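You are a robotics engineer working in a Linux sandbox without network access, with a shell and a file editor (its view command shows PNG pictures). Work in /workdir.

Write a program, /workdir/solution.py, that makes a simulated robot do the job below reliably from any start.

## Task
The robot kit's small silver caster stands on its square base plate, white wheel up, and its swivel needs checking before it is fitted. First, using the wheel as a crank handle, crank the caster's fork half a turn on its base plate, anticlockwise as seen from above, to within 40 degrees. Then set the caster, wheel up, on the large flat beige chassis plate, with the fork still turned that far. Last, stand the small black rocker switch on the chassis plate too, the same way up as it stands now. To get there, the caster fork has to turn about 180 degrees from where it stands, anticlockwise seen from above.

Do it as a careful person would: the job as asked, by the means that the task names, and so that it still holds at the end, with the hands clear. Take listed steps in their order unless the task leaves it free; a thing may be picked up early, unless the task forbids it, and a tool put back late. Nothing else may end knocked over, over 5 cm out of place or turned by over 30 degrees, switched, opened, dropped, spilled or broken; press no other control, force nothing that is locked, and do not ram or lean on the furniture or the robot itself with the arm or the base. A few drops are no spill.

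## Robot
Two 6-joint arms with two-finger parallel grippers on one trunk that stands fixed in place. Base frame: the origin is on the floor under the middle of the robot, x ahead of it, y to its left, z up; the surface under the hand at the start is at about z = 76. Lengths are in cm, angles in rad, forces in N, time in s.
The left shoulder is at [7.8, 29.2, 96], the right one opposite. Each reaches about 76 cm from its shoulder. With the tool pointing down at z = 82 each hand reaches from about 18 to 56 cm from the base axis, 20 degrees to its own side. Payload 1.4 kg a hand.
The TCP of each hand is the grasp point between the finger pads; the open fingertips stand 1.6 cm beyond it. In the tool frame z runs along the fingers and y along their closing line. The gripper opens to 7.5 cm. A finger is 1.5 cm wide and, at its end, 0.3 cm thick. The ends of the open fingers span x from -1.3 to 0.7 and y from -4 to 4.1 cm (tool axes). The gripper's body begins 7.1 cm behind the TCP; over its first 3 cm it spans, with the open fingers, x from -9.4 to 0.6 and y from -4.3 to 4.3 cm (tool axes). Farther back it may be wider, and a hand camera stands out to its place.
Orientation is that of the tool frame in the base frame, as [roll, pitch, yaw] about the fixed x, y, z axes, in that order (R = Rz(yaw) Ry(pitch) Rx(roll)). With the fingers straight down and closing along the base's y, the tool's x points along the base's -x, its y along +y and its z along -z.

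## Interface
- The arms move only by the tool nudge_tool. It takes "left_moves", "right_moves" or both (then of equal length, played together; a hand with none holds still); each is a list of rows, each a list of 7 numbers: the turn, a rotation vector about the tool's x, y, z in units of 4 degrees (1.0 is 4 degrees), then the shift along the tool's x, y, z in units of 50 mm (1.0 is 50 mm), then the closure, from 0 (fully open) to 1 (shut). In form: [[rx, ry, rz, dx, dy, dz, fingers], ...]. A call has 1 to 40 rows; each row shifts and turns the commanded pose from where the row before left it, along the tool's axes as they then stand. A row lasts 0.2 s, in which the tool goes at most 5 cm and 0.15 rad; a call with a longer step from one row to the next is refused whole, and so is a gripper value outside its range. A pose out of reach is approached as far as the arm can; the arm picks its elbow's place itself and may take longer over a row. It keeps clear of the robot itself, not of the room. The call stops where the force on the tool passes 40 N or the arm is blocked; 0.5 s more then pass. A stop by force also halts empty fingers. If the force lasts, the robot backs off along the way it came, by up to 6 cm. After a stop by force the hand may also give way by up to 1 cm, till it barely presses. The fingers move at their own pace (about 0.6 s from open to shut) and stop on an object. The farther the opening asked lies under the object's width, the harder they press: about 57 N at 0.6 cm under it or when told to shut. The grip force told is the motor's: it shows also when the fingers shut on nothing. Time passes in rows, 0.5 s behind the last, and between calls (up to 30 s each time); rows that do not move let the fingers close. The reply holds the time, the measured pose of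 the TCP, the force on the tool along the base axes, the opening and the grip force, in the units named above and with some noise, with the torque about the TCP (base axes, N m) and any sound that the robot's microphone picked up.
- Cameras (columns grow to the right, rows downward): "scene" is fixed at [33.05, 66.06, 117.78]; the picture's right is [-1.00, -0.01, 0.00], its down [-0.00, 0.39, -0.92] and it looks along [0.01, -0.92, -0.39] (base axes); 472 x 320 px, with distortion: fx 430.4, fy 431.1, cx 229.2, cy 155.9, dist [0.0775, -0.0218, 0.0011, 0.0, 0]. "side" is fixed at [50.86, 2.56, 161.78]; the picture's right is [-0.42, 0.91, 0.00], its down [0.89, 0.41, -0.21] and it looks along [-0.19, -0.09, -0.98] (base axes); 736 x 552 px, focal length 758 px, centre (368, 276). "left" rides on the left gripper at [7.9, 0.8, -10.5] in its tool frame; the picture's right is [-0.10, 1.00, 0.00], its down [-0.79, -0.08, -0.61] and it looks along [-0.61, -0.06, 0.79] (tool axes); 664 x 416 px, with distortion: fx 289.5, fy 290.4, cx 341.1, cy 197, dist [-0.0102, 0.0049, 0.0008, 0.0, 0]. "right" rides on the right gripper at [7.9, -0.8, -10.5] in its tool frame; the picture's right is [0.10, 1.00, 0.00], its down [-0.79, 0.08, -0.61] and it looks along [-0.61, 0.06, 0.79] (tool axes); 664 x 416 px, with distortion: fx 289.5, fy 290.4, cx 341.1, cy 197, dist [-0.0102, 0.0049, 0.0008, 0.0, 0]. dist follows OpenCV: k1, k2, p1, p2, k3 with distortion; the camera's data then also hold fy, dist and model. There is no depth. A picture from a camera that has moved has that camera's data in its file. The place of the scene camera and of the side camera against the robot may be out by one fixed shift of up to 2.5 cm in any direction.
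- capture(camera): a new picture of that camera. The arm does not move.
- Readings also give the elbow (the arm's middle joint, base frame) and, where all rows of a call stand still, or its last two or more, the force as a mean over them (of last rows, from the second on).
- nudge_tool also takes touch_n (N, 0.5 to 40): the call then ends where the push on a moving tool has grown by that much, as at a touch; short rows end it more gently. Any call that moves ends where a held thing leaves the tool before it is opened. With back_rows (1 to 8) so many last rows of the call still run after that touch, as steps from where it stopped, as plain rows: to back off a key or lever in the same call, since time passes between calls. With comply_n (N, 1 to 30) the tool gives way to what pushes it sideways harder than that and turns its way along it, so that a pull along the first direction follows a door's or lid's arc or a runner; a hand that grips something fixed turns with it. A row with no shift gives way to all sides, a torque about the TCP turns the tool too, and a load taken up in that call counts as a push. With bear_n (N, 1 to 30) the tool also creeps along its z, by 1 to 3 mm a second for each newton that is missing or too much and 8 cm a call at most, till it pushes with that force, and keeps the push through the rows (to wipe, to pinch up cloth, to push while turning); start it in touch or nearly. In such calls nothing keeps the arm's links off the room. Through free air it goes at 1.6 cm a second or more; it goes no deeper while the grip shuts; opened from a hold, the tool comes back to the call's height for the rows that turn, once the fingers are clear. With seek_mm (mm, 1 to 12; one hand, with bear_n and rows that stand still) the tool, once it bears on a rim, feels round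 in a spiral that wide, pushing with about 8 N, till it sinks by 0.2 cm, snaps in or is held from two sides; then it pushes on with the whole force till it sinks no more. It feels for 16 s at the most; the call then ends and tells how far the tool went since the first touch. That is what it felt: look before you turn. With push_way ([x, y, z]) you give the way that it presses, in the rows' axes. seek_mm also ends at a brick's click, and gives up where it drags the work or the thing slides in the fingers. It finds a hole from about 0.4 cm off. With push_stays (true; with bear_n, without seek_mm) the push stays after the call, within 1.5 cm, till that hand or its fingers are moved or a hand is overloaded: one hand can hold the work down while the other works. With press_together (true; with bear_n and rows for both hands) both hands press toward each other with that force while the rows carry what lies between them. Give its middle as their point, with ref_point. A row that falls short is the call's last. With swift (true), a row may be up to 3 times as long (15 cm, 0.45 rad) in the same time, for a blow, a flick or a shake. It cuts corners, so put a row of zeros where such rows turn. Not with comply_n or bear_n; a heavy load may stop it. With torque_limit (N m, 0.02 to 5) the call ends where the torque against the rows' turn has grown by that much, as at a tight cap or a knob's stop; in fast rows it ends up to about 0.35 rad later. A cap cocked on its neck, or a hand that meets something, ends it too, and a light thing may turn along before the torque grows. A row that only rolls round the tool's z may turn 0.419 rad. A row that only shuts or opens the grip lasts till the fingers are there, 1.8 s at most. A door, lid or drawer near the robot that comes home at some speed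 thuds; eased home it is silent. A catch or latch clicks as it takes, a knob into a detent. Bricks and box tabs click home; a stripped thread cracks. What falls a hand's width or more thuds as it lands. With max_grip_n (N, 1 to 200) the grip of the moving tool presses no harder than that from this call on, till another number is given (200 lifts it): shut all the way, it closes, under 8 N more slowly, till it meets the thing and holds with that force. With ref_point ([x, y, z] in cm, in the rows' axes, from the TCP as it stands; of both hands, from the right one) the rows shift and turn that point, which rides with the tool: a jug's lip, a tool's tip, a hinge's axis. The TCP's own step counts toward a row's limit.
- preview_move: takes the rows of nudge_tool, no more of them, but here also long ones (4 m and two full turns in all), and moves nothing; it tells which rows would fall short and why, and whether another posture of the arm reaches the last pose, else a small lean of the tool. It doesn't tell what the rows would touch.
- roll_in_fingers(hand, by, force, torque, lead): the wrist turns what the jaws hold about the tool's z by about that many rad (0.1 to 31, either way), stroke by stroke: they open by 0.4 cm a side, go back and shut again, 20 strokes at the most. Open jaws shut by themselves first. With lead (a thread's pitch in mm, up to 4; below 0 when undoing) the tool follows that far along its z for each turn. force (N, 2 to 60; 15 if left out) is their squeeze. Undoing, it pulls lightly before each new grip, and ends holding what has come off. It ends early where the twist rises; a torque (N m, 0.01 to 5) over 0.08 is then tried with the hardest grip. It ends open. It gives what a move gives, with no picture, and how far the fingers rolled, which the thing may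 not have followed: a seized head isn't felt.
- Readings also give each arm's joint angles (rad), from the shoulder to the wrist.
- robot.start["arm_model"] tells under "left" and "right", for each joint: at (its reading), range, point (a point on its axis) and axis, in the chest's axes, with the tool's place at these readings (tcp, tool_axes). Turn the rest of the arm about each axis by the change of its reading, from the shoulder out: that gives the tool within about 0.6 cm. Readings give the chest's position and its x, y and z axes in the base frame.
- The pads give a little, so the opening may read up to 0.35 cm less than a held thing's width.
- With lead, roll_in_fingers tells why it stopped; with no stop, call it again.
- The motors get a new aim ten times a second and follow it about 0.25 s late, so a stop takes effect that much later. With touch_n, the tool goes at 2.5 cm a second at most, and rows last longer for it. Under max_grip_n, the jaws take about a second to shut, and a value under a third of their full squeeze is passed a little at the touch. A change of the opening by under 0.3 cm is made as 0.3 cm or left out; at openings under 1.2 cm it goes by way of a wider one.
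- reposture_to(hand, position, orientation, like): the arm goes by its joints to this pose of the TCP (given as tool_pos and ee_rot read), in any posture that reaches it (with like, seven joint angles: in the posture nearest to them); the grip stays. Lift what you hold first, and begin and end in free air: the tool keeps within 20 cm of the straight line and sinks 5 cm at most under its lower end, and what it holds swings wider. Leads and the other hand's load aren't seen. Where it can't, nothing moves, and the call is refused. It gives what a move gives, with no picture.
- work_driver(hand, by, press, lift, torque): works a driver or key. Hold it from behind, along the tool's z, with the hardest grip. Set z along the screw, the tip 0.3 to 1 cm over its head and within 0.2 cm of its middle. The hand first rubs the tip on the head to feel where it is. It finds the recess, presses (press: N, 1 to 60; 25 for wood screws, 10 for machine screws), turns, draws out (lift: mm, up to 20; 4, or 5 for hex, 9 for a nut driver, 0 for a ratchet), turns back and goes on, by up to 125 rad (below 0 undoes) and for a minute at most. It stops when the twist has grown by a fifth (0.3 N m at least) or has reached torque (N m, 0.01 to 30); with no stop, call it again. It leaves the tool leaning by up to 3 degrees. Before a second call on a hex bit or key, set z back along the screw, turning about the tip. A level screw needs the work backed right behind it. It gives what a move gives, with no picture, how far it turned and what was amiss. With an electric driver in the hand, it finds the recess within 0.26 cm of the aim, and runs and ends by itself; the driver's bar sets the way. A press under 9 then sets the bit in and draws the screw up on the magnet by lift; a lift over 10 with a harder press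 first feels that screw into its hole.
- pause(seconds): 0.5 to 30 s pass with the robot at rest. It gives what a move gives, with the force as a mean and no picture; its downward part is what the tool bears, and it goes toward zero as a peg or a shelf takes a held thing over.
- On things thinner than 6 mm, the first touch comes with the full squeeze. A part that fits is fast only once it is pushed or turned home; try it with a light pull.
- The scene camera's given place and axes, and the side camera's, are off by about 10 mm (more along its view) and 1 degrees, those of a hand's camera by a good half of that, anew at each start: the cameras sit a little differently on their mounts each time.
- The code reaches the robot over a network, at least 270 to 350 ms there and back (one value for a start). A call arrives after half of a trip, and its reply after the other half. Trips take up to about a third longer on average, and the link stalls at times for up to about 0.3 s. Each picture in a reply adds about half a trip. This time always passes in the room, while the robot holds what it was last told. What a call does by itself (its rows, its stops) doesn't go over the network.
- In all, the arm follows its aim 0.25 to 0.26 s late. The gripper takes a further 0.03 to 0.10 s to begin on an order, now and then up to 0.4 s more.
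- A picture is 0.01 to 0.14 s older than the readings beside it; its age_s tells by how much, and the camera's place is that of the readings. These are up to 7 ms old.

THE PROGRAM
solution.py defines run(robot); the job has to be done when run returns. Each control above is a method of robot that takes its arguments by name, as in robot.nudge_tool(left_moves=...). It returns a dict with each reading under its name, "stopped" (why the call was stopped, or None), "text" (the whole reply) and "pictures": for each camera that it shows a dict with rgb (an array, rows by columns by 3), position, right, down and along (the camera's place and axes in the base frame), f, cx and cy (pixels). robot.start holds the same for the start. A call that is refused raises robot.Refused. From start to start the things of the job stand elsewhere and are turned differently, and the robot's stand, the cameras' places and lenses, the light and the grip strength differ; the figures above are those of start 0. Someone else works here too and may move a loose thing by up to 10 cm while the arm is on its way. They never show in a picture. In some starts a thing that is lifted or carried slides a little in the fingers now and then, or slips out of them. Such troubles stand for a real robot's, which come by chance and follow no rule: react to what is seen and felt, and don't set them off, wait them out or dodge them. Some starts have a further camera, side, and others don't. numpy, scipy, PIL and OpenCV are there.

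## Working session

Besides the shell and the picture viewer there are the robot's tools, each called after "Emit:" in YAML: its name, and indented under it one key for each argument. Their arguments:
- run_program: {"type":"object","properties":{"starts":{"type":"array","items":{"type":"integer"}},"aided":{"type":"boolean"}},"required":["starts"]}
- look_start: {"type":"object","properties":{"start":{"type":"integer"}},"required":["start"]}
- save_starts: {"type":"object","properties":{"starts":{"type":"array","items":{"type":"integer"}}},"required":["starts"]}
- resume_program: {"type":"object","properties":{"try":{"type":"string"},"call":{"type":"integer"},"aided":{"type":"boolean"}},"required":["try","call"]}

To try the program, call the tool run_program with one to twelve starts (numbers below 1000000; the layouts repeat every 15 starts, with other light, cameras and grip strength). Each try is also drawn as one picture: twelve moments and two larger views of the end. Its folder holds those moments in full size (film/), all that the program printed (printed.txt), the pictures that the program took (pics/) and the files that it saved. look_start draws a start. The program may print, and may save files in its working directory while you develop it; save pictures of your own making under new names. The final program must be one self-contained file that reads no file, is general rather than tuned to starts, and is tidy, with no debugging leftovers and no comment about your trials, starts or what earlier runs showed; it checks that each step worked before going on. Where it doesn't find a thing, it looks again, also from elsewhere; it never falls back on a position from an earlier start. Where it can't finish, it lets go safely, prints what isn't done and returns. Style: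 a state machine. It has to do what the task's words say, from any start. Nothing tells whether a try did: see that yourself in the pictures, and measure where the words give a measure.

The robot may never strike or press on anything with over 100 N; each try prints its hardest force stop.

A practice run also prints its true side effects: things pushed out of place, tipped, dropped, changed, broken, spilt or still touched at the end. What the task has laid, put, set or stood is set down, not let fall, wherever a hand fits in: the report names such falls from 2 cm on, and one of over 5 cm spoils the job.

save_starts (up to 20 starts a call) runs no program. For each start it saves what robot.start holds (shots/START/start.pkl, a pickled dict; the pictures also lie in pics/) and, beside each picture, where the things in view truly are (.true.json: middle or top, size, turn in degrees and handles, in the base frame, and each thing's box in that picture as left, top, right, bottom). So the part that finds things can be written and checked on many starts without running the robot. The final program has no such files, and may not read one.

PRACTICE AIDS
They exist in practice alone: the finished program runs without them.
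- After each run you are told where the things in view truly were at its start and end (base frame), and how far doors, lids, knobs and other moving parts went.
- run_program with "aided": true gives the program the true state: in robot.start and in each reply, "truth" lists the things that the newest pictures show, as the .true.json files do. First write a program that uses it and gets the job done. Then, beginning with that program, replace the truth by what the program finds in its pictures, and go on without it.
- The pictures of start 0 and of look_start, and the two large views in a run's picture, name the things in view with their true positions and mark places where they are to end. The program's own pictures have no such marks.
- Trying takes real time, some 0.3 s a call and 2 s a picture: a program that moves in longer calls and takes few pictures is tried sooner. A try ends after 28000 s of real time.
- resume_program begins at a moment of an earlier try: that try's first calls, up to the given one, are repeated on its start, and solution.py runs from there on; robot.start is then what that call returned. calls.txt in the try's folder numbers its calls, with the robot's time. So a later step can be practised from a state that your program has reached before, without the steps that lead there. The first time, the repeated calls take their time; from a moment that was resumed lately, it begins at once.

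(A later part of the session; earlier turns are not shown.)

View /workdir/v/s.png

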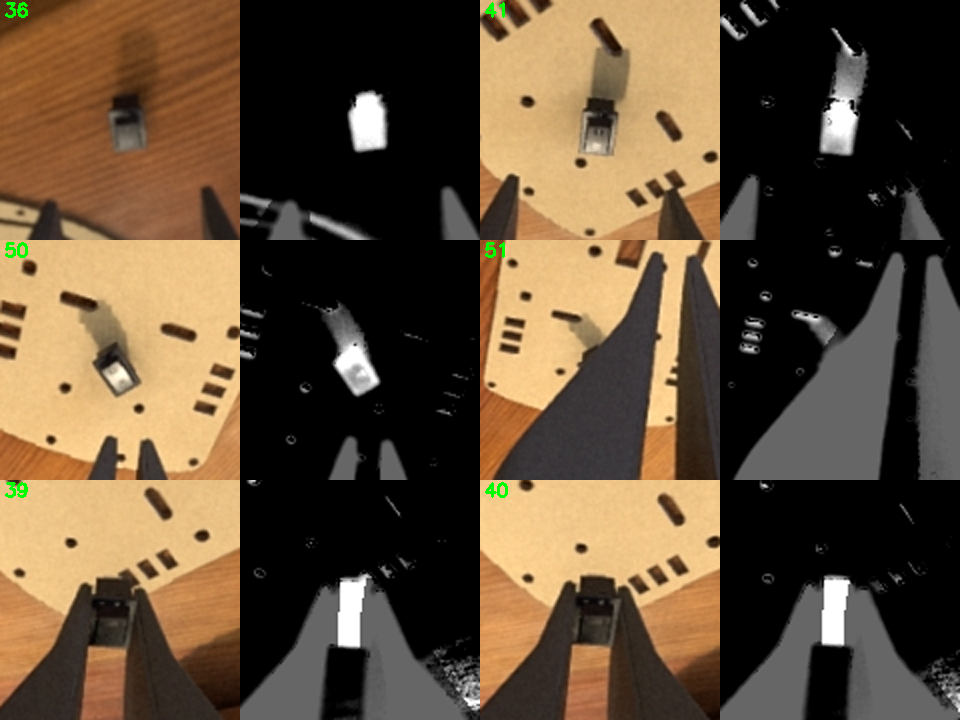

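Emit:
run_program:
  starts: [46,47,48,49,50,51,52]
  aided: true

```text
start 46: the program ran to its end; ended at 442 s after 269 calls; force stops 0; side effects: none; picture: runs/011_start46/film.png
truly, at the start (base frame, cm): caster fork middle [50.7, 21.0, 76.7], turned to -0.0 degrees (shut 0.0, open 360.0); caster middle [50.6, 21.1, 76.1], turned -104.0 degrees; chassis plate middle [56.5, -19.6, 76.1], turned -78.0 degrees; rocker switch middle [46.8, 2.8, 76.7], turned -122.0 degrees; caster wheel middle [51.9, 20.3, 78.0], turned to 0.0 degrees (shut 0.0, open 360.0); rocker middle [46.8, 2.8, 77.5], turned to 11.0 degrees (shut 11.0, open -11.0); sprung contact middle [75.0, 16.2, 78.9], slid to 0.0 (shut 0.0, open 0.3); battery clip middle [74.0, 31.2, 76.3], turned -95.0 degrees; battery lead middle [73.6, 34.8, 76.2]; test key middle [75.6, 10.6, 78.3], slid to -0.0 (shut 0.0, open 0.3); ribbon end middle [77.7, 27.2, 76.3], turned to -0.0 degrees (shut 0.0, open 75.0); ribbon end middle [77.8, 28.7, 76.3], turned to -0.0 degrees (shut 0.0, open 75.0); cell tester middle [77.5, 13.2, 77.6], turned -90.0 degrees; barrel plug middle [76.4, 37.5, 76.4], turned -89.0 degrees; 9 volt battery middle [75.7, 42.3, 76.8], turned -90.0 degrees
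truly, at the end (base frame, cm): caster fork middle [55.6, -18.0, 77.0], turned to 183.3 degrees (shut 0.0, open 360.0); caster middle [55.7, -17.9, 76.4], turned -33.0 degrees; chassis plate middle [56.5, -19.6, 76.1], turned -78.0 degrees; rocker switch middle [57.7, -25.7, 77.0], turned -150.0 degrees; pliers middle [56.8, -51.8, 76.8], turned -20.0 degrees; rocker middle [57.7, -25.7, 77.8], turned to 11.0 degrees (shut 11.0, open -11.0); caster wheel middle [54.6, -18.9, 78.3], turned to -570.9 degrees (shut 0.0, open 360.0); sponge middle [51.0, -66.0, 77.6]
truly, parts that move: caster fork turns from 0 (shut) to 360 (open) degrees: -0 at the start, -0 to 186.6 on the way, 183.3 at the end; caster wheel turns from 0 (shut) to 360 (open) degrees: 0 at the start, -572 to 0 on the way, -570.9 at the end; rocker turns from 11 (shut) to -11 (open) degrees: 11 at the start, 11 to 11 on the way, 11 at the end; sprung contact slides from 0 (shut) to 3 (open) mm: 0 at the start, 0 to 0 on the way, 0 at the end; test key slides from 0 (shut) to 3 (open) mm: -0 at the start, -0 to -0 on the way, -0 at the end; ribbon end turns from 0 (shut) to 75 (open) degrees: -0 at the start, -0 to -0 on the way, -0 at the end; ribbon end turns from 0 (shut) to 75 (open) degrees: -0 at the start, -0 to -0 on the way, -0 at the end; ribbon span turns from 0 (shut) to 75 (open) degrees: -0.8 at the start, -0.8 to -0.8 on the way, -0.8 at the end
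SURVEY CRANK (l0) 65 CRANK (l5) 121 CRANK (l5) 177 CARRY_CASTER (l5) CARRY_CASTER (r25) CARRY_SWITCH (r20) CHECK setback: the switch does not stand where it was SURVEY CHECK Done: the fork is turned by 182 degrees; both parts stand on the plate. cpu 22

start 47: the program ran to its end; ended at 499 s after 304 calls; force stops 0; side effects: none; picture: runs/011_start47/film.png
truly, at the start (base frame, cm): caster fork middle [58.9, 14.2, 76.7], turned to -0.0 degrees (shut 0.0, open 360.0); caster middle [59.0, 14.1, 76.1], turned 70.0 degrees; chassis plate middle [46.1, -17.8, 76.1], turned 27.0 degrees; rocker switch middle [49.3, 12.2, 76.7], turned -148.0 degrees; rocker middle [49.3, 12.2, 77.5], turned to 11.0 degrees (shut 11.0, open -11.0); caster wheel middle [57.8, 15.0, 78.0], turned to 0.0 degrees (shut 0.0, open 360.0); wire offcut middle [68.8, -8.2, 77.5], turned -104.0 degrees; sprung contact middle [70.0, 16.2, 78.9], slid to 0.0 (shut 0.0, open 0.3); wire offcut middle [70.0, -8.5, 77.5], turned -92.0 degrees; steel parts dish middle [70.0, -8.5, 78.1], turned -90.0 degrees; wire offcut middle [71.2, -8.8, 77.5], turned -80.0 degrees; test key middle [70.6, 10.6, 78.3], slid to -0.0 (shut 0.0, open 0.3); battery clip middle [69.0, 31.2, 76.3], turned -95.0 degrees; cell tester middle [72.5, 13.2, 77.6], turned -90.0 degrees; battery lead middle [68.6, 34.8, 76.2]; soldering tile middle [71.5, -26.5, 76.3], turned -88.0 degrees
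truly, at the end (base frame, cm): caster fork middle [44.3, -18.6, 77.0], turned to 175.5 degrees (shut 0.0, open 360.0); caster middle [44.2, -18.5, 76.4], turned 67.0 degrees; chassis plate middle [46.2, -17.8, 76.1], turned 27.0 degrees; rocker switch middle [51.0, -15.0, 77.0], turned -150.0 degrees; pliers middle [51.8, -51.8, 76.8], turned -20.0 degrees; caster wheel middle [45.3, -19.6, 78.4], turned to -105.2 degrees (shut 0.0, open 360.0); sponge middle [46.0, -66.0, 77.6]; rocker middle [51.0, -15.0, 77.8], turned to 11.0 degrees (shut 11.0, open -11.0); kitchen scale tare button middle [55.4, -70.5, 77.9], slid to -0.0 (shut 0.0, open 0.2); AA battery middle [70.3, 46.2, 76.7], turned 0.0 degrees; AA battery middle [70.3, 47.6, 76.7], turned 0.0 degrees; AA battery middle [70.3, 49.1, 76.7], turned 0.0 degrees; AA battery middle [70.3, 50.5, 76.7], turned 0.0 degrees; solder reel middle [72.2, -37.6, 77.3], turned -90.0 degrees; kitchen scale middle [64.0, -65.0, 76.9], turned -90.0 degrees; red lead middle [69.7, 55.8, 77.1]
truly, parts that move: caster fork turns from 0 (shut) to 360 (open) degrees: -0 at the start, -0 to 183.1 on the way, 175.5 at the end; rocker turns from 11 (shut) to -11 (open) degrees: 11 at the start, 11 to 11 on the way, 11 at the end; caster wheel turns from 0 (shut) to 360 (open) degrees: 0 at the start, -105.2 to 194.9 on the way, -105.2 at the end; sprung contact slides from 0 (shut) to 3 (open) mm: 0 at the start, 0 to 0 on the way, 0 at the end; test key slides from 0 (shut) to 3 (open) mm: -0 at the start, -0 to -0 on the way, -0 at the end; ribbon end turns from 0 (shut) to 75 (open) degrees: -0 at the start, -0 to -0 on the way, -0 at the end; ribbon end turns from 0 (shut) to 75 (open) degrees: -0 at the start, -0 to -0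 on the way, -0 at the end; ribbon span turns from 0 (shut) to 75 (open) degrees: -0.8 at the start, -0.8 to -0.7 on the way, -0.8 at the end
SURVEY MAKE_ROOM (l20) CRANK (r0) 49 CRANK (r0) 91 CRANK (r5) 157 CRANK (r5) 181 CARRY_CASTER (r5) CARRY_SWITCH (l5) CARRY_SWITCH (r10) CHECK Done: the fork is turned by 176 degrees; both parts stand on the plate. cpu 21

start 48: the program ran to its end; ended at 355 s after 219 calls; force stops 0; side effects: none; picture: runs/011_start48/film.png
truly, at the start (base frame, cm): caster fork middle [50.5, -9.0, 76.7], turned to -0.0 degrees (shut 0.0, open 360.0); caster middle [50.4, -8.9, 76.1], turned -125.0 degrees; chassis plate middle [47.0, -19.6, 76.1], turned -1.0 degrees; rocker switch middle [52.6, -3.2, 76.7], turned 15.0 degrees; rocker middle [52.6, -3.2, 77.5], turned to 11.0 degrees (shut 11.0, open -11.0); caster wheel middle [51.3, -10.1, 78.0], turned to 0.0 degrees (shut 0.0, open 360.0); pliers middle [51.8, -56.8, 76.8], turned -20.0 degrees
truly, at the end (base frame, cm): caster fork middle [45.5, -19.8, 77.0], turned to 178.3 degrees (shut 0.0, open 360.0); caster middle [45.6, -19.9, 76.4], turned -122.0 degrees; chassis plate middle [47.1, -19.7, 76.1], turned -2.0 degrees; rocker switch middle [52.4, -20.1, 77.0], turned 14.0 degrees; caster wheel middle [44.6, -18.8, 78.4], turned to -74.3 degrees (shut 0.0, open 360.0); pliers middle [51.8, -56.8, 76.8], turned -20.0 degrees; rocker middle [52.4, -20.1, 77.8], turned to 11.0 degrees (shut 11.0, open -11.0); sponge middle [46.0, -71.0, 77.6]; battery lead middle [68.6, 29.8, 76.2]; AA battery middle [70.3, 41.2, 76.7], turned 0.0 degrees; AA battery middle [70.3, 42.6, 76.7], turned 0.0 degrees; AA battery middle [70.3, 44.1, 76.7],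 turned 0.0 degrees; 9 volt battery middle [70.7, 37.3, 76.8], turned -90.0 degrees; AA battery middle [70.3, 45.5, 76.7], turned 0.0 degrees; red lead middle [69.7, 50.8, 77.1]; battery clip middle [69.0, 26.2, 76.3], turned -95.0 degrees
truly, parts that move: caster fork turns from 0 (shut) to 360 (open) degrees: -0 at the start, -1.1 to 178.4 on the way, 178.3 at the end; rocker turns from 11 (shut) to -11 (open) degrees: 11 at the start, 11 to 11 on the way, 11 at the end; caster wheel turns from 0 (shut) to 360 (open) degrees: 0 at the start, -119.7 to 0.6 on the way, -74.3 at the end; sprung contact slides from 0 (shut) to 3 (open) mm: 0 at the start, 0 to 0 on the way, 0 at the end; test key slides from 0 (shut) to 3 (open) mm: -0 at the start, -0 to -0 on the way, -0 at the end; ribbon end turns from 0 (shut) to 75 (open) degrees: -0 at the start, -0 to -0 on the way, -0 at the end; ribbon end turns from 0 (shut) to 75 (open) degrees: -0 at the start, -0 to -0 on the way, -0 at the end; ribbon span turns from 0 (shut) to 75 (open) degrees: -0.8 at the start, -0.8 to -0.8 on the way, -0.8 at the end
SURVEY MAKE_ROOM (r10) CRANK (r0) 59 CRANK (r0) 115 CRANK (r5) 175 CARRY_CASTER (r0) CARRY_SWITCH (r20) CHECK Done: the fork is turned by 181 degrees; both parts stand on the plate. cpu 18

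start 49: the program ran to its end; ended at 374 s after 241 calls; force stops 45, the hardest at 40 N; side effects: power switch tipped; picture: runs/011_start49/film.png
truly, at the start (base frame, cm): caster fork middle [42.2, 5.9, 76.7], turned to -0.0 degrees (shut 0.0, open 360.0); caster middle [42.3, 6.0, 76.1], turned 171.0 degrees; chassis plate middle [44.6, -20.4, 76.1], turned 105.0 degrees; rocker switch middle [48.1, 0.5, 76.7], turned 136.0 degrees; caster wheel middle [41.6, 4.6, 78.0], turned to 0.0 degrees (shut 0.0, open 360.0); rocker middle [48.1, 0.5, 77.5], turned to 11.0 degrees (shut 11.0, open -11.0); wire offcut middle [63.8, -13.2, 77.5], turned -104.0 degrees; wire offcut middle [65.0, -13.5, 77.5], turned -92.0 degrees; steel parts dish middle [65.0, -13.5, 78.1], turned -90.0 degrees; wire offcut middle [66.2, -13.8, 77.5], turned -80.0 degrees; red lead middle [64.7, 50.8, 77.1]
truly, at the end (base frame, cm): caster fork middle [45.8, -22.0, 77.0], turned to 183.0 degrees (shut 0.0, open 360.0); caster middle [45.8, -22.1, 76.4], turned 173.0 degrees; chassis plate middle [44.6, -20.4, 76.1], turned 105.0 degrees; rocker switch middle [48.2, 0.0, 76.5], turned 169.0 degrees; rocker middle [48.3, 0.7, 76.6], turned to 11.0 degrees (shut 11.0, open -11.0); test key middle [65.6, 5.6, 78.3], slid to -0.0 (shut 0.0, open 0.3); sprung contact middle [65.0, 11.2, 78.9], slid to 0.0 (shut 0.0, open 0.3); cross screwdriver middle [70.0, -0.5, 77.5], turned -4.0 degrees; cell tester middle [67.5, 8.2, 77.6], turned -90.0 degrees; wire offcut middle [63.8, -13.2, 77.5], turned -104.0 degrees; wire offcut middle [65.0, -13.5, 77.5], turned -92.0 degrees; steel parts dish middle [65.0, -13.5, 78.1], turned -90.0 degrees; caster wheel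 middle [46.3, -20.7, 78.3], turned to 0.2 degrees (shut 0.0, open 360.0); wire offcut middle [66.2, -13.8, 77.5], turned -80.0 degrees; ribbon end middle [67.7, 22.2, 76.3], turned to -0.0 degrees (shut 0.0, open 75.0); ribbon end middle [67.8, 23.7, 76.3], turned to -0.0 degrees (shut 0.0, open 75.0)
truly, parts that move: caster fork turns from 0 (shut) to 360 (open) degrees: -0 at the start, -0 to 183.3 on the way, 183 at the end; caster wheel turns from 0 (shut) to 360 (open) degrees: 0 at the start, -0.5 to 107.2 on the way, 0.2 at the end; rocker turns from 11 (shut) to -11 (open) degrees: 11 at the start, 11 to 11 on the way, 11 at the end; sprung contact slides from 0 (shut) to 3 (open) mm: 0 at the start, 0 to 0 on the way, 0 at the end; ribbon end turns from 0 (shut) to 75 (open) degrees: -0 at the start, -0 to -0 on the way, -0 at the end; test key slides from 0 (shut) to 3 (open) mm: -0 at the start, -0 to -0 on the way, -0 at the end; ribbon end turns from 0 (shut) to 75 (open) degrees: -0 at the start, -0 to -0 on the way, -0 at the end; ribbon span turns from 0 (shut) to 75 (open) degrees: -0.8 at the start, -0.8 to -0.8 on the way, -0.8 at the end
e force on the tool passed its limit at 40 N (the readings are from after the stop); the commanded pose is now the measured one while getting clear: right arm stopped in row 4 (right hand): the force on the tool passed its limit at 40 N (the readings are from after the stop); the commanded pose is now the measured one CARRY_SWITCH (r0) setback: right arm stopped in row 2 (right hand): the force on the tool passed its limit at 40 N (the readings are from after the stop); the commanded pose is now the measured one while getting clear: right arm stopped in row 4 (right hand): the force on the tool passed its limit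 at 40 N (the readings are from after the stop); the commanded pose is now the measured one while getting clear: right arm stopped in row 4 (right hand): the force on the tool passed its limit at 40 N (the readings are from after the stop); the commanded pose is now the measured one while getting clear: right arm stopped in row 3 (right hand): the force on the tool passed its limit at 40 N (the readings are from after the stop); the commanded pose is now the measured one CARRY_SWITCH (r0) setback: right arm stopped in row 2 (right hand): the force on the tool passed its limit at 40 N (the readings are from after the stop); the commanded pose is now the measured one CARRY_SWITCH (r0) setback: right arm stopped in row 3 (right hand): the force on the tool passed its limit at 40 N (the readings are from after the stop); the commanded pose is now the measured one while getting clear: right arm stopped in row 3 (right hand): the force on the tool passed its limit at 40 N (the readings are from after the stop); the commanded pose is now the measured one while getting clear: right arm stopped in row 3 (right hand): the force on the tool passed its limit at 40 N (the readings are from after the stop); the commanded pose is now the measured one while getting clear: right arm stopped in row 4 (right hand): the force on the tool passed its limit at 40 N (the readings are from after the stop); the commanded pose is now the measured one CARRY_SWITCH (r0) setback: right arm stopped in row 2 (right hand): the force on the tool passed its limit at 40 N (the readings are from after the stop); the commanded pose is now the measured one while parking: right arm stopped in row 3 (right hand): the force on the tool passed its limit at 40 N (the readings are from after the stop); the commanded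 pose is now the measured one Not done: standing the switch on the plate cpu 19

start 50: the program ran to its end; ended at 358 s after 226 calls; force stops 0; side effects: none; picture: runs/011_start50/film.png
truly, at the start (base frame, cm): caster fork middle [54.9, -0.8, 76.7], turned to -0.0 degrees (shut 0.0, open 360.0); caster middle [54.8, -0.8, 76.1], turned -75.0 degrees; chassis plate middle [46.2, -18.7, 76.1], turned 157.0 degrees; rocker switch middle [38.8, 10.4, 76.7], turned 19.0 degrees; rocker middle [38.8, 10.4, 77.5], turned to 11.0 degrees (shut 11.0, open -11.0); caster wheel middle [56.3, -0.9, 78.0], turned to 0.0 degrees (shut 0.0, open 360.0); sprung contact middle [70.0, 11.2, 78.9], slid to 0.0 (shut 0.0, open 0.3); battery clip middle [69.0, 26.2, 76.3], turned -95.0 degrees; test key middle [70.6, 5.6, 78.3], slid to -0.0 (shut 0.0, open 0.3); battery lead middle [68.6, 29.8, 76.2]; wire offcut middle [68.8, -13.2, 77.5], turned -104.0 degrees; wire offcut middle [70.0, -13.5, 77.5], turned -92.0 degrees; steel parts dish middle [70.0, -13.5, 78.1], turned -90.0 degrees; cell tester middle [72.5, 8.2, 77.6], turned -90.0 degrees; ribbon end middle [72.7, 22.2, 76.3], turned to -0.0 degrees (shut 0.0, open 75.0); ribbon end middle [72.8, 23.7, 76.3], turned to -0.0 degrees (shut 0.0, open 75.0)
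truly, at the end (base frame, cm): caster fork middle [48.1, -19.2, 77.0], turned to 163.3 degrees (shut 0.0, open 360.0); caster middle [48.3, -19.3, 76.4], turned -88.0 degrees; chassis plate middle [46.3, -18.9, 76.1], turned 158.0 degrees; rocker switch middle [40.8, -16.8, 77.0], turned 20.0 degrees; rocker middle [40.9, -16.8, 77.8], turned to 11.0 degrees (shut 11.0, open -11.0); caster wheel middle [47.0, -18.5, 78.4], turned to -53.6 degrees (shut 0.0, open 360.0); pliers middle [51.8, -56.8, 76.8], turned -20.0 degrees; sponge middle [46.0, -71.0, 77.6]; battery lead middle [68.6, 29.8, 76.2]; AA battery middle [70.3, 41.2, 76.7], turned 0.0 degrees; AA battery middle [70.3, 42.6, 76.7], turned 0.0 degrees; AA battery middle [70.3, 44.1, 76.7], turned 0.0 degrees; 9 volt battery middle [70.7, 37.3, 76.8], turned -90.0 degrees; AA battery middle [70.3, 45.5, 76.7], turned 0.0 degrees; red lead middle [69.7, 50.8, 77.1]; battery clip middle [69.0, 26.2, 76.3], turned -95.0 degrees
truly, parts that move: caster fork turns from 0 (shut) to 360 (open) degrees: -0 at the start, -4.9 to 191.9 on the way, 163.3 at the end; rocker turns from 11 (shut) to -11 (open) degrees: 11 at the start, 11 to 11 on the way, 11 at the end; caster wheel turns from 0 (shut) to 360 (open) degrees: 0 at the start, -180.3 to 14.7 on the way, -53.6 at the end; sprung contact slides from 0 (shut) to 3 (open) mm: 0 at the start, 0 to 0 on the way, 0 at the end; test key slides from 0 (shut) to 3 (open) mm: -0 at the start, -0 to -0 on the way, -0 at the end; ribbon end turns from 0 (shut) to 75 (open) degrees: -0 at the start, -0 to -0 on the way, -0 at the end; ribbon end turns from 0 (shut) to 75 (open) degrees: -0 at the start, -0 to -0 on the way, -0 at the end; ribbon span turns from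 0 (shut) to 75 (open) degrees: -0.8 at the start, -0.8 to -0.8 on the way, -0.8 at the end
SURVEY MAKE_ROOM (r30) CRANK (r0) 71 CRANK (r5) 115 CRANK (r5) 178 CARRY_CASTER (r5) CARRY_SWITCH (r15) CHECK Done: the fork is turned by 168 degrees; both parts stand on the plate. cpu 18

start 51: the program ran to its end; ended at 403 s after 251 calls; force stops 0; side effects: none; picture: runs/011_start51/film.png
truly, at the start (base frame, cm): caster fork middle [46.6, 11.2, 76.7], turned to -0.0 degrees (shut 0.0, open 360.0); caster middle [46.6, 11.1, 76.1], turned 35.0 degrees; chassis plate middle [47.3, -11.9, 76.1], turned 83.0 degrees; rocker switch middle [47.1, 5.7, 76.7], turned -70.0 degrees; rocker middle [47.1, 5.7, 77.5], turned to 11.0 degrees (shut 11.0, open -11.0); caster wheel middle [46.1, 12.5, 78.0], turned to 0.0 degrees (shut 0.0, open 360.0)
truly, at the end (base frame, cm): caster fork middle [47.5, -13.7, 77.0], turned to 175.1 degrees (shut 0.0, open 360.0); caster middle [47.4, -13.6, 76.4], turned 31.0 degrees; chassis plate middle [47.4, -11.9, 76.1], turned 83.0 degrees; rocker switch middle [48.7, -7.0, 77.0], turned -54.0 degrees; pliers middle [46.8, -51.8, 76.8], turned -20.0 degrees; sponge middle [41.0, -66.0, 77.6]; caster wheel middle [47.7, -15.1, 78.3], turned to 59.3 degrees (shut 0.0, open 360.0); battery lead middle [63.6, 34.8, 76.2]; battery clip middle [64.0, 31.2, 76.3], turned -95.0 degrees; solder reel middle [67.2, -37.6, 77.3], turned -90.0 degrees; kitchen scale tare button middle [50.4, -70.5, 77.9], slid to -0.0 (shut 0.0, open 0.2); kitchen scale middle [59.0, -65.0, 76.9], turned -90.0 degrees; rocker middle [48.7, -7.0, 77.8], turned to 11.0 degrees (shut 11.0, open -11.0); soldering tile middle [66.5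, -26.5, 76.3], turned -88.0 degrees; ribbon end middle [67.8, 28.7, 76.3], turned to -0.0 degrees (shut 0.0, open 75.0); ribbon end middle [67.7, 27.2, 76.3], turned to -0.0 degrees (shut 0.0, open 75.0)
truly, parts that move: caster fork turns from 0 (shut) to 360 (open) degrees: -0 at the start, -0 to 177.5 on the way, 175.1 at the end; rocker turns from 11 (shut) to -11 (open) degrees: 11 at the start, 11 to 11 on the way, 11 at the end; caster wheel turns from 0 (shut) to 360 (open) degrees: 0 at the start, -15 to 105.8 on the way, 59.3 at the end; test key slides from 0 (shut) to 3 (open) mm: -0 at the start, -0 to -0 on the way, -0 at the end; ribbon end turns from 0 (shut) to 75 (open) degrees: -0 at the start, -0 to -0 on the way, -0 at the end; ribbon end turns from 0 (shut) to 75 (open) degrees: -0 at the start, -0 to -0 on the way, -0 at the end; sprung contact slides from 0 (shut) to 3 (open) mm: 0 at the start, 0 to 0 on the way, 0 at the end; servo dial turns from -120 (shut) to 120 (open) degrees: -120 at the start, -120 to -120 on the way, -120 at the end
SURVEY MAKE_ROOM (l5) CRANK (r5) 60 CRANK (r5) 120 CRANK (r5) 186 CARRY_CASTER (r5) CARRY_SWITCH (l25) CHECK Done: the fork is turned by 183 degrees; both parts stand on the plate. cpu 20

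start 52: the program ran to its end; ended at 642 s after 410 calls; force stops 0; side effects: none; picture: runs/011_start52/film.png
truly, at the start (base frame, cm): caster fork middle [60.4, 20.9, 76.7], turned to -0.0 degrees (shut 0.0, open 360.0); caster middle [60.5, 20.8, 76.1], turned 44.0 degrees; chassis plate middle [48.8, -21.4, 76.1], turned -122.0 degrees; rocker switch middle [41.9, 12.7, 76.7], turned 50.0 degrees; rocker middle [41.9, 12.7, 77.5], turned to 11.0 degrees (shut 11.0, open -11.0); caster wheel middle [59.8, 22.1, 78.0], turned to 0.0 degrees (shut 0.0, open 360.0); battery clip middle [69.0, 31.2, 76.3], turned -95.0 degrees; sprung contact middle [70.0, 16.2, 78.9], slid to 0.0 (shut 0.0, open 0.3); battery lead middle [68.6, 34.8, 76.2]; test key middle [70.6, 10.6, 78.3], slid to -0.0 (shut 0.0, open 0.3); ribbon end middle [72.7, 27.2, 76.3], turned to -0.0 degrees (shut 0.0, open 75.0); ribbon end middle [72.8, 28.7, 76.3], turned to -0.0 degrees (shut 0.0, open 75.0); cell tester middle [72.5, 13.2, 77.6], turned -90.0 degrees; barrel plug middle [71.4, 37.5, 76.4], turned -89.0 degrees; 9 volt battery middle [70.7, 42.3, 76.8], turned -90.0 degrees; steel parts dish middle [70.0, -8.5, 78.1], turned -90.0 degrees
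truly, at the end (base frame, cm): caster fork middle [50.2, -19.9, 77.0], turned to 185.5 degrees (shut 0.0, open 360.0); caster middle [50.0, -19.9, 76.4], turned 98.0 degrees; chassis plate middle [48.8, -21.4, 76.1], turned -122.0 degrees; rocker switch middle [46.0, -26.0, 77.0], turned 33.0 degrees; rocker middle [46.0, -26.0, 77.8], turned to 11.0 degrees (shut 11.0, open -11.0); pliers middle [51.8, -51.7, 76.8], turned -20.0 degrees; caster wheel middle [51.5, -20.0, 78.4], turned to -4109.7 degrees (shut 0.0, open 360.0); sponge middle [46.0, -66.0, 77.6]; battery lead middle [68.6, 34.8, 76.2]; kitchen scale tare button middle [55.4, -70.5, 77.9], slid to -0.0 (shut 0.0, open 0.2); battery clip middle [69.0, 31.2, 76.3], turned -95.0 degrees; 9 volt battery middle [70.7, 42.3, 76.8], turned -90.0 degrees; AA battery middle [70.3, 46.2, 76.7], turned 0.0 degrees; AA battery middle [70.3, 47.7, 76.7], turned 0.0 degrees; AA battery middle [70.3, 49.1, 76.7], turned 0.0 degrees; barrel plug middle [71.4, 37.5, 76.4], turned -89.0 degrees
truly, parts that move: caster fork turns from 0 (shut) to 360 (open) degrees: -0 at the start, -27.8 to 186.4 on the way, 185.5 at the end; rocker turns from 11 (shut) to -11 (open) degrees: 11 at the start, 11 to 11 on the way, 11 at the end; caster wheel turns from 0 (shut) to 360 (open) degrees: 0 at the start, -4110.7 to 0 on the way, -4109.7 at the end; sprung contact slides from 0 (shut) to 3 (open) mm: 0 at the start, 0 to 0 on the way, 0 at the end; test key slides from 0 (shut) to 3 (open) mm: -0 at the start, -0 to -0 on the way, -0 at the end; ribbon end turns from 0 (shut) to 75 (open) degrees: -0 at the start, -0 to -0 on the way, -0 at the end; ribbon end turns from 0 (shut) to 75 (open) degrees: -0 at the start,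 -0 to -0 on the way, -0 at the end; kitchen scale tare button slides from 0 (shut) to 2 (open) mm: -0 at the start, -0 to -0 on the way, -0 at the end
SURVEY MAKE_ROOM (l20) setback: the fingers closed to 0.00 cm on the caster MAKE_ROOM (l20) setback: the fingers closed to 0.00 cm on the caster MAKE_ROOM (l20) setback: the caster has been moved MAKE_ROOM (l25) setback: the caster does not stand where it was SURVEY MAKE_ROOM (l25) setback: the caster does not stand where it was SURVEY MAKE_ROOM (l20) CRANK (l10) 73 CRANK (r0) 130 CRANK (r0) 181 CARRY_CASTER (r10) CARRY_SWITCH (l0) CARRY_SWITCH (r5) CHECK Done: the fork is turned by 175 degrees; both parts stand on the plate. cpu 35
```

```bash
cd /workdir; grep -v 'while\|force on' runs/011_start49/log.txt | tail -n +28 | head -30; grep -n -m1 'passed its limit' runs/011_start49/moves.txt | cut -c1-20; awk '$1>=160 && $1<=205' runs/011_start49/moves.txt | cut -c1-230
```

```text
[97]    look 18 l z81.6 caster [41.77  5.45 76.05] [19. -6.] mis 0.03 swivel 128 | true  c[42.0, 5.9, 76.1] y174 t0 r[48.1, 0.5, 76.7] y136 t0 f134
[102]    gripped [42.98  6.03 79.05] 2.42 | true  c[41.9, 5.9, 76.1] y174 t0 r[48.1, 0.5, 76.7] y136 t0 f132
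[114]    look 19 l z83.0 caster [41.83  5.45 76.16] [ 69. 176.] mis 0.03 swivel 177 | true  c[42.1, 5.8, 76.1] y177 t0 r[48.1, 0.5, 76.7] y136 t0 f180
[114]   the fork has turned 177 degrees
[114] CARRY_CASTER
[114]    grasp right caster turn 0 lean 15 width 1.9
[119]    look 20 r z84.6 caster [41.37  7.42 76.7 ] [71. -2.] mis 0.03 swivel 176 | true  c[42.1, 5.8, 76.1] y177 t0 r[48.1, 0.5, 76.7] y136 t0 f180
[122]    look 21 r z84.7 caster [41.34  7.39 76.55] [70. -2.] mis 0.03 swivel 176 | true  c[42.1, 5.8, 76.1] y177 t0 r[48.1, 0.5, 76.7] y136 t0 f180
[125]    look 22 r z82.4 caster [41.39  7.34 76.54] [70. -3.] mis 0.04 swivel 176 | true  c[42.1, 5.8, 76.1] y177 t0 r[48.1, 0.5, 76.7] y136 t0 f180
[131]    gripped [41.88  8.49 79.71] 1.85 | true  c[42.1, 5.8, 76.1] y177 t0 r[48.1, 0.5, 76.7] y136 t0 f179
[150]    plate 23 (array([ 44.75, -20.  ]), 106) [0.55 0.69] | true ([44.6, -20.4], 105.0)
[165]    look 24 r z84.3 caster [ 45.95 -21.85  76.36] [ 70. 174.] mis 0.06 swivel 180 | true  c[45.8, -22.1, 76.4] y173 t0 r[48.1, 0.5, 76.7] y136 t0 f183
[165]    plate 24 (array([ 44.75, -20.25]), 106) [0.62 0.75] | true ([44.6, -20.4], 105.0)
[165] CARRY_SWITCH
[165]    grasp right switch turn 180 lean 0 width 1.05
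[169]    look 25 r z83.7 switch [48.24  1.69 76.2 ] [138.] mis 0.02  | true  c[45.8, -22.1, 76.4] y173 t0 r[48.1, 0.5, 76.7] y136 t0 f183
[169]   setback: the switch needs another grip
[169] CARRY_SWITCH
[169]    grasp right switch turn 0 lean 0 width 1.05
[172] CARRY_SWITCH
[172]    grasp right switch turn 0 lean 0 width 1.05
[176] CARRY_SWITCH
[176]    grasp right switch turn 0 lean 0 width 1.05
[178] CARRY_SWITCH
[178]    grasp right switch turn 0 lean 0 width 1.05
[181] CARRY_SWITCH
[181]    grasp right switch turn 0 lean 0 width 1.05
[186] CARRY_SWITCH
[186]    grasp right switch turn 0 lean 0 width 1.05
[189] CARRY_SWITCH
146:172 276 r steer<
160 256 r fingers<let_go pos [ 46.26 -20.52  79.88] err [0.07 0.01 0.32] lead [0. 0. 0.] rot [-0.2 -0.5 -0.1] F [-5.03 -0.88  0.93] gap 4.42  c[45.8, -22.1, 76.4] y173 t0 r[48.1, 0.5, 76.7] y136 t0 f183  
161 257 r steer<let_go pos [ 46.06 -20.63  79.91] err [-0.06  0.1  -0.45] lead [-0.05 -0.01 -0.22] rot [-0.3  0.1 -0.2] F [ 0.4  0.9 -1. ] gap 4.42  c[45.8, -22.1, 76.4] y173 t0 r[48.1, 0.5, 76.7] y136 t0 f183  
162 258 r steer<let_go pos [ 45.56 -21.06  80.34] err [-0.48 -0.13 -0.82] lead [-0.01 -0.08  0.09] rot [-0.6  1.2 -0.3] F [ 0.2 -0.1 -2.1] gap 4.42  c[45.8, -22.1, 76.4] y173 t0 r[48.1, 0.5, 76.7] y136 t0 f183  
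163 259 r steer<let_go pos [ 46.06 -21.16  81.88] err [ 0.09 -0.03 -0.08] lead [0.33 0.01 0.67] rot [-0.6  0.9 -0.2] F [ 1.6  2.1 -2.5] gap 4.42  c[45.8, -22.1, 76.4] y173 t0 r[48.1, 0.5, 76.7] y136 t0 f183  
164 261 r steer<let_go pos [ 45.76 -21.72  84.35] err [ 0.01  0.02 -0.01] lead [0.27 0.03 0.72] rot [-0.6  1.  -0.2] F [ 0.9  0.9 -2.7] gap 4.42  c[45.8, -22.1, 76.4] y173 t0 r[48.1, 0.5, 76.7] y136 t0 f183  
166 264 r fingers<grasp pos [ 45.75 -21.67  84.52] err [-0.    0.07  0.16] lead [0.27 0.03 0.72] rot [-0.3  1.1 -0.3] F [-0.21  0.78 -2.29] gap 3.23  c[45.8, -22.1, 76.4] y173 t0 r[48.1, 0.5, 76.7] y136 t0 f183  
167 270 r travel<grasp pos [47.6   0.16 82.21] err [ 0.02 -0.37 -1.05] lead [0. 0. 0.] rot [-1.   1.3 -0. ] F [13.   8.  -0.5] gap 3.23  c[45.8, -22.1, 76.4] y173 t0 r[48.1, 0.5, 76.7] y136 t0 f183  
168 271 r steer<grasp pos [47.99  0.68 83.67] err [0.41 0.15 0.41] lead [-0.01  0.26  0.73] rot [-0.1 -0.2 -0. ] F [-3.8 -3.4 -0.7] gap 3.23  c[45.8, -22.1, 76.4] y173 t0 r[48.1, 0.5, 76.7] y136 t0 f183  
170 273 r fingers<grasp pos [47.99  0.69 83.69] err [0.41 0.16 0.43] lead [-0.01  0.26  0.73] rot [-0.1 -0.2 -0. ] F [-2.63 -2.24 -0.9 ] gap 3.23  c[45.8, -22.1, 76.4] y173 t0 r[48.1, 0.5, 76.7] y136 t0 f183  
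171 275 r travel<grasp pos [51.83  2.92 89.8 ] err [3.59 1.23 6.6 ] lead [0. 0. 0.] rot [-23.5 -18.1 175.7] F [-0.6 -1.2 -2.4] gap 3.23  c[45.8, -22.1, 76.4] y173 t0 r[48.1, 0.5, 76.7] y136 t0 f183  
172 276 r steer<grasp pos [50.94  2.22 83.98] err [2.7  0.53 0.78] lead [-2.51 -0.86 -3.  ] rot [-15.7 -12.7 176.9] F [-11.6  -7.   -6.2] gap 3.23  c[45.8, -22.1, 76.4] y173 t0 r[48.1, 0.5, 76.7] y136 t0 f183 stopped in row 3 (rig
173 277 r fingers<grasp pos [50.8   2.12 83.93] err [-0.14 -0.1  -0.05] lead [0. 0. 0.] rot [-0.2  0.5 -0. ] F [-15.35  -8.84  -5.22] gap 3.23  c[45.8, -22.1, 76.4] y173 t0 r[48.1, 0.5, 76.7] y136 t0 f183  
174 278 r travel<grasp pos [50.39  1.89 82.42] err [ 2.15  0.2  -0.78] lead [0. 0. 0.] rot [-12.5 -10.9 177.2] F [-6.2 -2.5 -2.8] gap 3.23  c[45.8, -22.1, 76.4] y173 t0 r[48.1, 0.5, 76.7] y136 t0 f183 stopped in row 2 (right hand)
175 280 r get_clear<run pos [50.3   1.92 81.69] err [-0.06 -0.   -2.81] lead [0. 0. 0.] rot [ 2.6 -2.6  0.1] F [-8.1 -5.  -4. ] gap 3.23  c[45.8, -22.1, 76.4] y173 t0 r[48.1, 0.5, 76.7] y136 t0 f183 stopped in row 2 (right hand): 
176 281 r get_clear<run pos [50.87  2.26 83.09] err [ 0.61  0.3  -1.41] lead [0. 0. 0.] rot [ 3.6 -4.6  0. ] F [-33.7 -19.5  -7. ] gap 3.23  c[45.8, -22.1, 76.4] y173 t0 r[48.1, 0.5, 76.7] y136 t0 f183  
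177 283 r fingers<grasp pos [50.16  1.78 80.75] err [-0.1  -0.18 -3.75] lead [0. 0. 0.] rot [ 2.1 -2.  -0. ] F [ 9.06  5.4  -1.65] gap 3.23  c[45.8, -22.1, 76.4] y173 t0 r[48.1, 0.5, 76.7] y136 t0 f183  
178 284 r travel<grasp pos [51.08  2.29 82.98] err [ 2.84  0.6  -0.22] lead [0. 0. 0.] rot [-15.  -12.6 176.9] F [-8.7 -5.6 -1.4] gap 3.23  c[45.8, -22.1, 76.4] y173 t0 r[48.1, 0.5, 76.7] y136 t0 f183 stopped in row 4 (right hand)
179 285 r fingers<grasp pos [50.46  1.87 82.33] err [-0.62 -0.42 -0.65] lead [0. 0. 0.] rot [-0.9  1.4 -0. ] F [-23.28 -14.    -3.72] gap 3.23  c[45.8, -22.1, 76.4] y173 t0 r[48.1, 0.5, 76.7] y136 t0 f183  
180 287 r travel<grasp pos [50.12  1.82 81.29] err [ 1.88  0.13 -1.91] lead [0. 0. 0.] rot [-11.5 -10.1 177.3] F [ 9.7  5.3 -0.6] gap 3.23  c[45.8, -22.1, 76.4] y173 t0 r[48.1, 0.5, 76.7] y136 t0 f183 stopped in row 2 (right hand)
181 288 r get_clear<run pos [50.23  1.92 82.18] err [ 0.16  0.06 -2.32] lead [0. 0. 0.] rot [ 2.5 -2.9  0.1] F [-27.4 -18.1  -4.5] gap 3.23  c[45.8, -22.1, 76.4] y173 t0 r[48.1, 0.5, 76.7] y136 t0 f183  
182 289 r fingers<grasp pos [50.17  1.84 81.75] err [ 0.1  -0.02 -2.75] lead [0. 0. 0.] rot [ 2.4 -2.5  0.1] F [-22.86 -14.06  -4.39] gap 3.23  c[45.8, -22.1, 76.4] y173 t0 r[48.1, 0.5, 76.7] y136 t0 f183  
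183 290 r travel<grasp pos [50.11  1.81 80.84] err [ 1.87  0.12 -2.36] lead [0. 0. 0.] rot [-10.8  -9.7 177.4] F [-1.  -2.  -2.5] gap 3.23  c[45.8, -22.1, 76.4] y173 t0 r[48.1, 0.5, 76.7] y136 t0 f183 stopped in row 2 (right hand)
184 292 r get_clear<run pos [49.79  1.61 80.42] err [-0.27 -0.25 -4.08] lead [0. 0. 0.] rot [ 1.5 -1.1  0. ] F [-5.6 -3.7 -3.3] gap 3.23  c[45.8, -22.1, 76.4] y173 t0 r[48.1, 0.5, 76.7] y136 t0 f183 stopped in row 3 (right hand): 
185 294 r get_clear<run pos [50.38  1.89 80.58] err [ 0.63  0.24 -3.92] lead [0. 0. 0.] rot [ 2.  -2.7  0. ] F [ 7.1  4.5 -2.1] gap 3.23  c[45.8, -22.1, 76.4] y173 t0 r[48.1, 0.5, 76.7] y136 t0 f183 stopped in row 4 (right hand): 
186 295 r get_clear<run pos [49.93  1.57 79.85] err [-0.39 -0.37 -4.65] lead [0. 0. 0.] rot [ 1.6 -1.1 -0. ] F [ 7.2  4.3 -1.7] gap 3.23  c[45.8, -22.1, 76.4] y173 t0 r[48.1, 0.5, 76.7] y136 t0 f183 stopped in row 2 (right hand): 
187 296 r fingers<grasp pos [49.73  1.47 79.69] err [-0.2  -0.1  -0.16] lead [0. 0. 0.] rot [-0.4  0.5 -0. ] F [ 5.7   3.46 -1.55] gap 3.23  c[45.8, -22.1, 76.4] y173 t0 r[48.1, 0.5, 76.7] y136 t0 f183  
188 298 r travel<grasp pos [50.54  1.96 80.82] err [ 2.3   0.27 -2.38] lead [0. 0. 0.] rot [-12.2 -10.4 177.2] F [ 9.1  5.7 -0.7] gap 3.23  c[45.8, -22.1, 76.4] y173 t0 r[48.1, 0.5, 76.7] y136 t0 f183 stopped in row 2 (right hand)
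189 299 r get_clear<run pos [50.52  1.89 80.48] err [ 0.04 -0.13 -4.02] lead [0. 0. 0.] rot [ 2.5 -2.5 -0. ] F [-34.6 -20.1  -4.7] gap 3.23  c[45.8, -22.1, 76.4] y173 t0 r[48.1, 0.5, 76.7] y136 t0 f183  
190 301 r fingers<grasp pos [49.53  1.4  78.55] err [-0.95 -0.62 -5.95] lead [0. 0. 0.] rot [0.9 0.4 0. ] F [ 4.64  3.04 -1.82] gap 3.23  c[45.8, -22.1, 76.4] y173 t0 r[48.1, 0.5, 76.7] y136 t0 f183  
191 302 r travel<grasp pos [49.85  1.61 79.13] err [ 1.61 -0.08 -4.07] lead [0. 0. 0.] rot [ -8.9  -8.6 177.6] F [-4.3 -1.7 -3.3] gap 3.23  c[45.8, -22.1, 76.4] y173 t0 r[48.1, 0.5, 76.7] y136 t0 f183 stopped in row 4 (right hand)
192 304 r get_clear<run pos [49.87  1.7  78.92] err [ 0.07  0.05 -5.58] lead [0. 0. 0.] rot [ 1.2 -1.2  0. ] F [ 6.8  4.5 -1.5] gap 3.23  c[45.8, -22.1, 76.4] y173 t0 r[48.1, 0.5, 76.7] y136 t0 f183 stopped in row 3 (right hand): 
193 305 r get_clear<run pos [49.19  1.19 78.02] err [-0.64 -0.55 -6.48] lead [0. 0. 0.] rot [ 0.1  0.8 -0.2] F [ 0.8  1.  -0.1] gap 3.23  c[45.8, -22.1, 76.4] y173 t0 r[48.1, 0.5, 76.7] y136 t0 f183 stopped in row 4 (right hand): 
194 307 r get_clear<run pos [49.76  1.65 78.94] err [ 0.57  0.46 -5.56] lead [0. 0. 0.] rot [ 0.9 -1.2  0.2] F [-5.9 -4.2 -1.7] gap 3.21  c[45.8, -22.1, 76.4] y173 t0 r[48.1, 0.5, 76.7] y136 t0 f183 stopped in row 4 (right hand): 
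195 308 r fingers<grasp pos [49.52  1.48 78.13] err [-0.24 -0.17 -0.81] lead [0. 0. 0.] rot [-0.4  0.7 -0.1] F [11.42  6.63 -1.91] gap 3.23  c[45.8, -22.1, 76.4] y173 t0 r[48.1, 0.5, 76.7] y136 t0 f183  
196 310 r travel<grasp pos [50.65  2.08 80.91] err [ 2.41  0.39 -2.29] lead [0. 0. 0.] rot [-12.2 -11.5 177.2] F [-28.9 -16.6  -6.1] gap 3.23  c[45.8, -22.1, 76.4] y173 t0 r[48.1, 0.5, 76.7] y136 t0 f183  
197 312 r steer<grasp pos [49.41  1.2  78.18] err [ 1.17 -0.49 -5.02] lead [-1.68 -0.27  1.6 ] rot [ -6.   -8.1 177.4] F [-11.   -7.3  -0.3] gap 3.23  c[45.8, -22.1, 76.4] y173 t0 r[48.1, 0.5, 76.7] y136 t0 f183 stopped in row 3 (
198 313 r get_clear<run pos [49.17  1.09 77.83] err [-0.28 -0.08 -6.67] lead [0. 0. 0.] rot [-0.3  0.7  0. ] F [ 8.4  5.4 -3. ] gap 3.23  c[45.8, -22.1, 76.4] y173 t0 r[48.1, 0.5, 76.7] y136 t0 f183 stopped in row 3 (right hand): 
199 314 r get_clear<run pos [49.7   1.41 78.74] err [ 0.47  0.38 -5.76] lead [0. 0. 0.] rot [ 0.5 -0.9  0.1] F [-12.   -7.2  -2.8] gap 3.21  c[45.8, -22.1, 76.4] y173 t0 r[48.1, 0.5, 76.7] y136 t0 f183 stopped in row 4 (right hand
200 316 r get_clear<run pos [49.2   1.11 77.97] err [-0.53 -0.27 -6.53] lead [0. 0. 0.] rot [0.2 0.4 0.1] F [ 9.9  5.7 -1.3] gap 3.23  c[45.8, -22.1, 76.4] y173 t0 r[48.1, 0.5, 76.7] y136 t0 f183 stopped in row 2 (right hand): the
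201 317 r fingers<grasp pos [49.52  1.26 77.89] err [ 0.32  0.15 -0.08] lead [0. 0. 0.] rot [ 0.4 -0.6 -0. ] F [10.98  6.88 -1.71] gap 3.21  c[45.8, -22.1, 76.4] y173 t0 r[48.1, 0.5, 76.7] y136 t0 f183  
202 318 r travel<grasp pos [51.17  2.16 82.29] err [ 2.93  0.47 -0.91] lead [0. 0. 0.] rot [-13.7 -13.6 176.9] F [-25.6 -14.4  -4.3] gap 3.23  c[45.8, -22.1, 76.4] y173 t0 r[48.1, 0.5, 76.7] y136 t0 f183  
203 320 r steer<grasp pos [49.76  1.42 78.5 ] err [ 1.52 -0.27 -4.7 ] lead [-2.05 -0.33  0.64] rot [ -7.   -9.7 177.4] F [-0.1  1.8 -1.9] gap 3.23  c[45.8, -22.1, 76.4] y173 t0 r[48.1, 0.5, 76.7] y136 t0 f183 stopped in row 2 (rig
204 322 r get_clear<run pos [49.51  1.33 78.62] err [-0.3  -0.04 -5.88] lead [0. 0. 0.] rot [ 0.4 -0.4  0.1] F [ 8.2  4.1 -1.7] gap 3.23  c[45.8, -22.1, 76.4] y173 t0 r[48.1, 0.5, 76.7] y136 t0 f183 stopped in row 4 (right hand): 
205 323 r get_clear<run pos [50.17  1.82 79.39] err [ 0.6   0.54 -5.11] lead [0. 0. 0.] rot [ 1.4 -2.3  0.1] F [-6.1 -3.7 -0.9] gap 3.23  c[45.8, -22.1, 76.4] y173 t0 r[48.1, 0.5, 76.7] y136 t0 f183 stopped in row 4 (right hand): 
```

View /workdir/runs/011_start49/film.png

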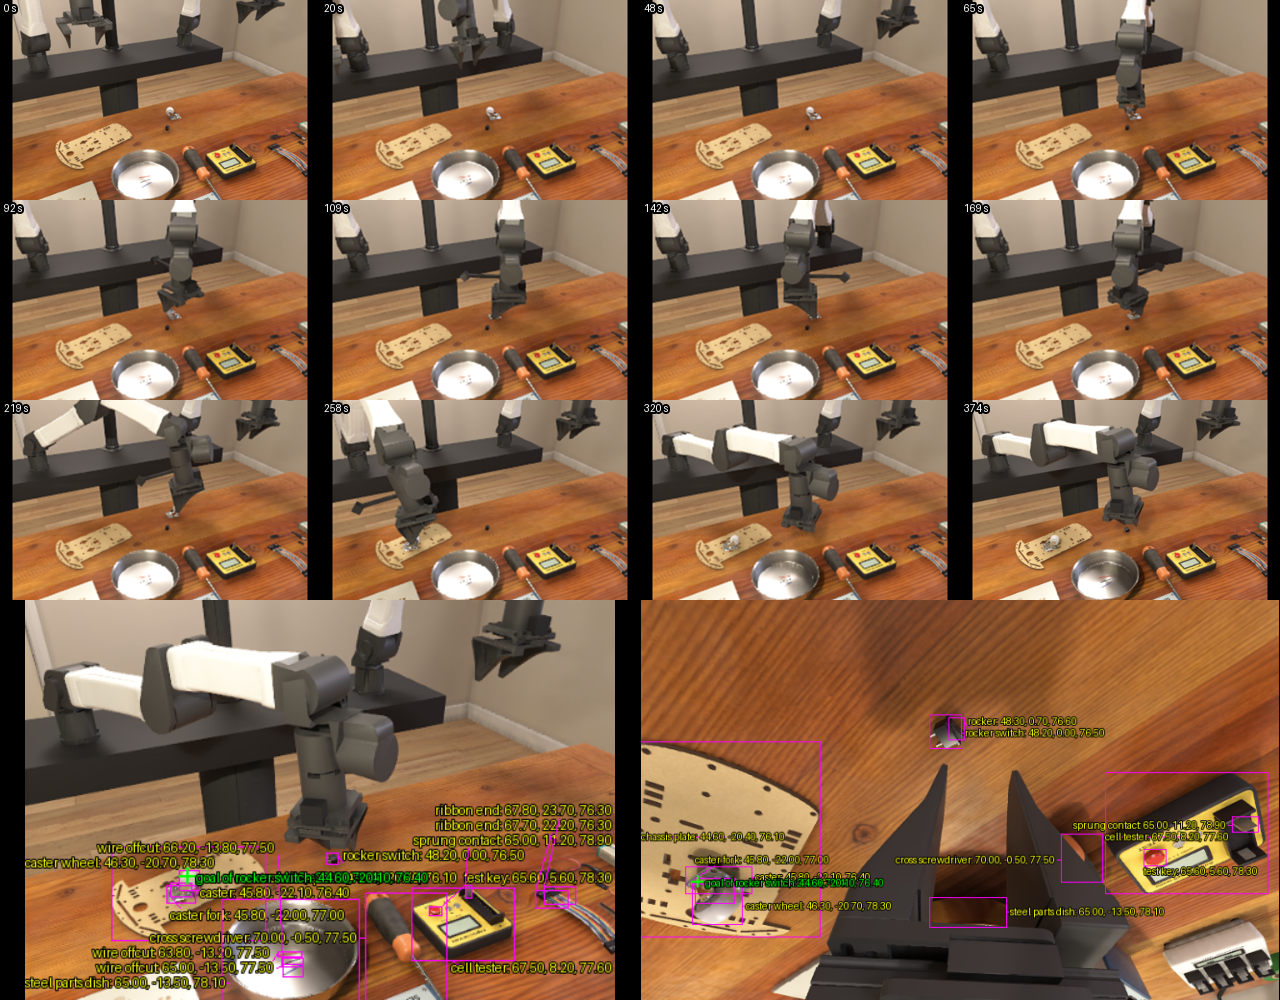

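```bash
cd /workdir; ls runs/011_start49; sed -n '168,176p' runs/011_start49/calls.txt | cut -c1-600; grep -n 'short\|reach' runs/011_start*/calls.txt | cut -c1-200 | head
```

```text
calls.txt
film
film.png
log.pkl
log.txt
moves.txt
pics
printed.txt
solution.py
168 271.2 s nudge_tool
169 271.5 s capture
170 273.1 s nudge_tool
171 274.7 s nudge_tool
172 276.0 s nudge_tool
173 277.2 s nudge_tool
174 278.3 s nudge_tool
175 279.9 s nudge_tool
176 281.1 s nudge_tool
```

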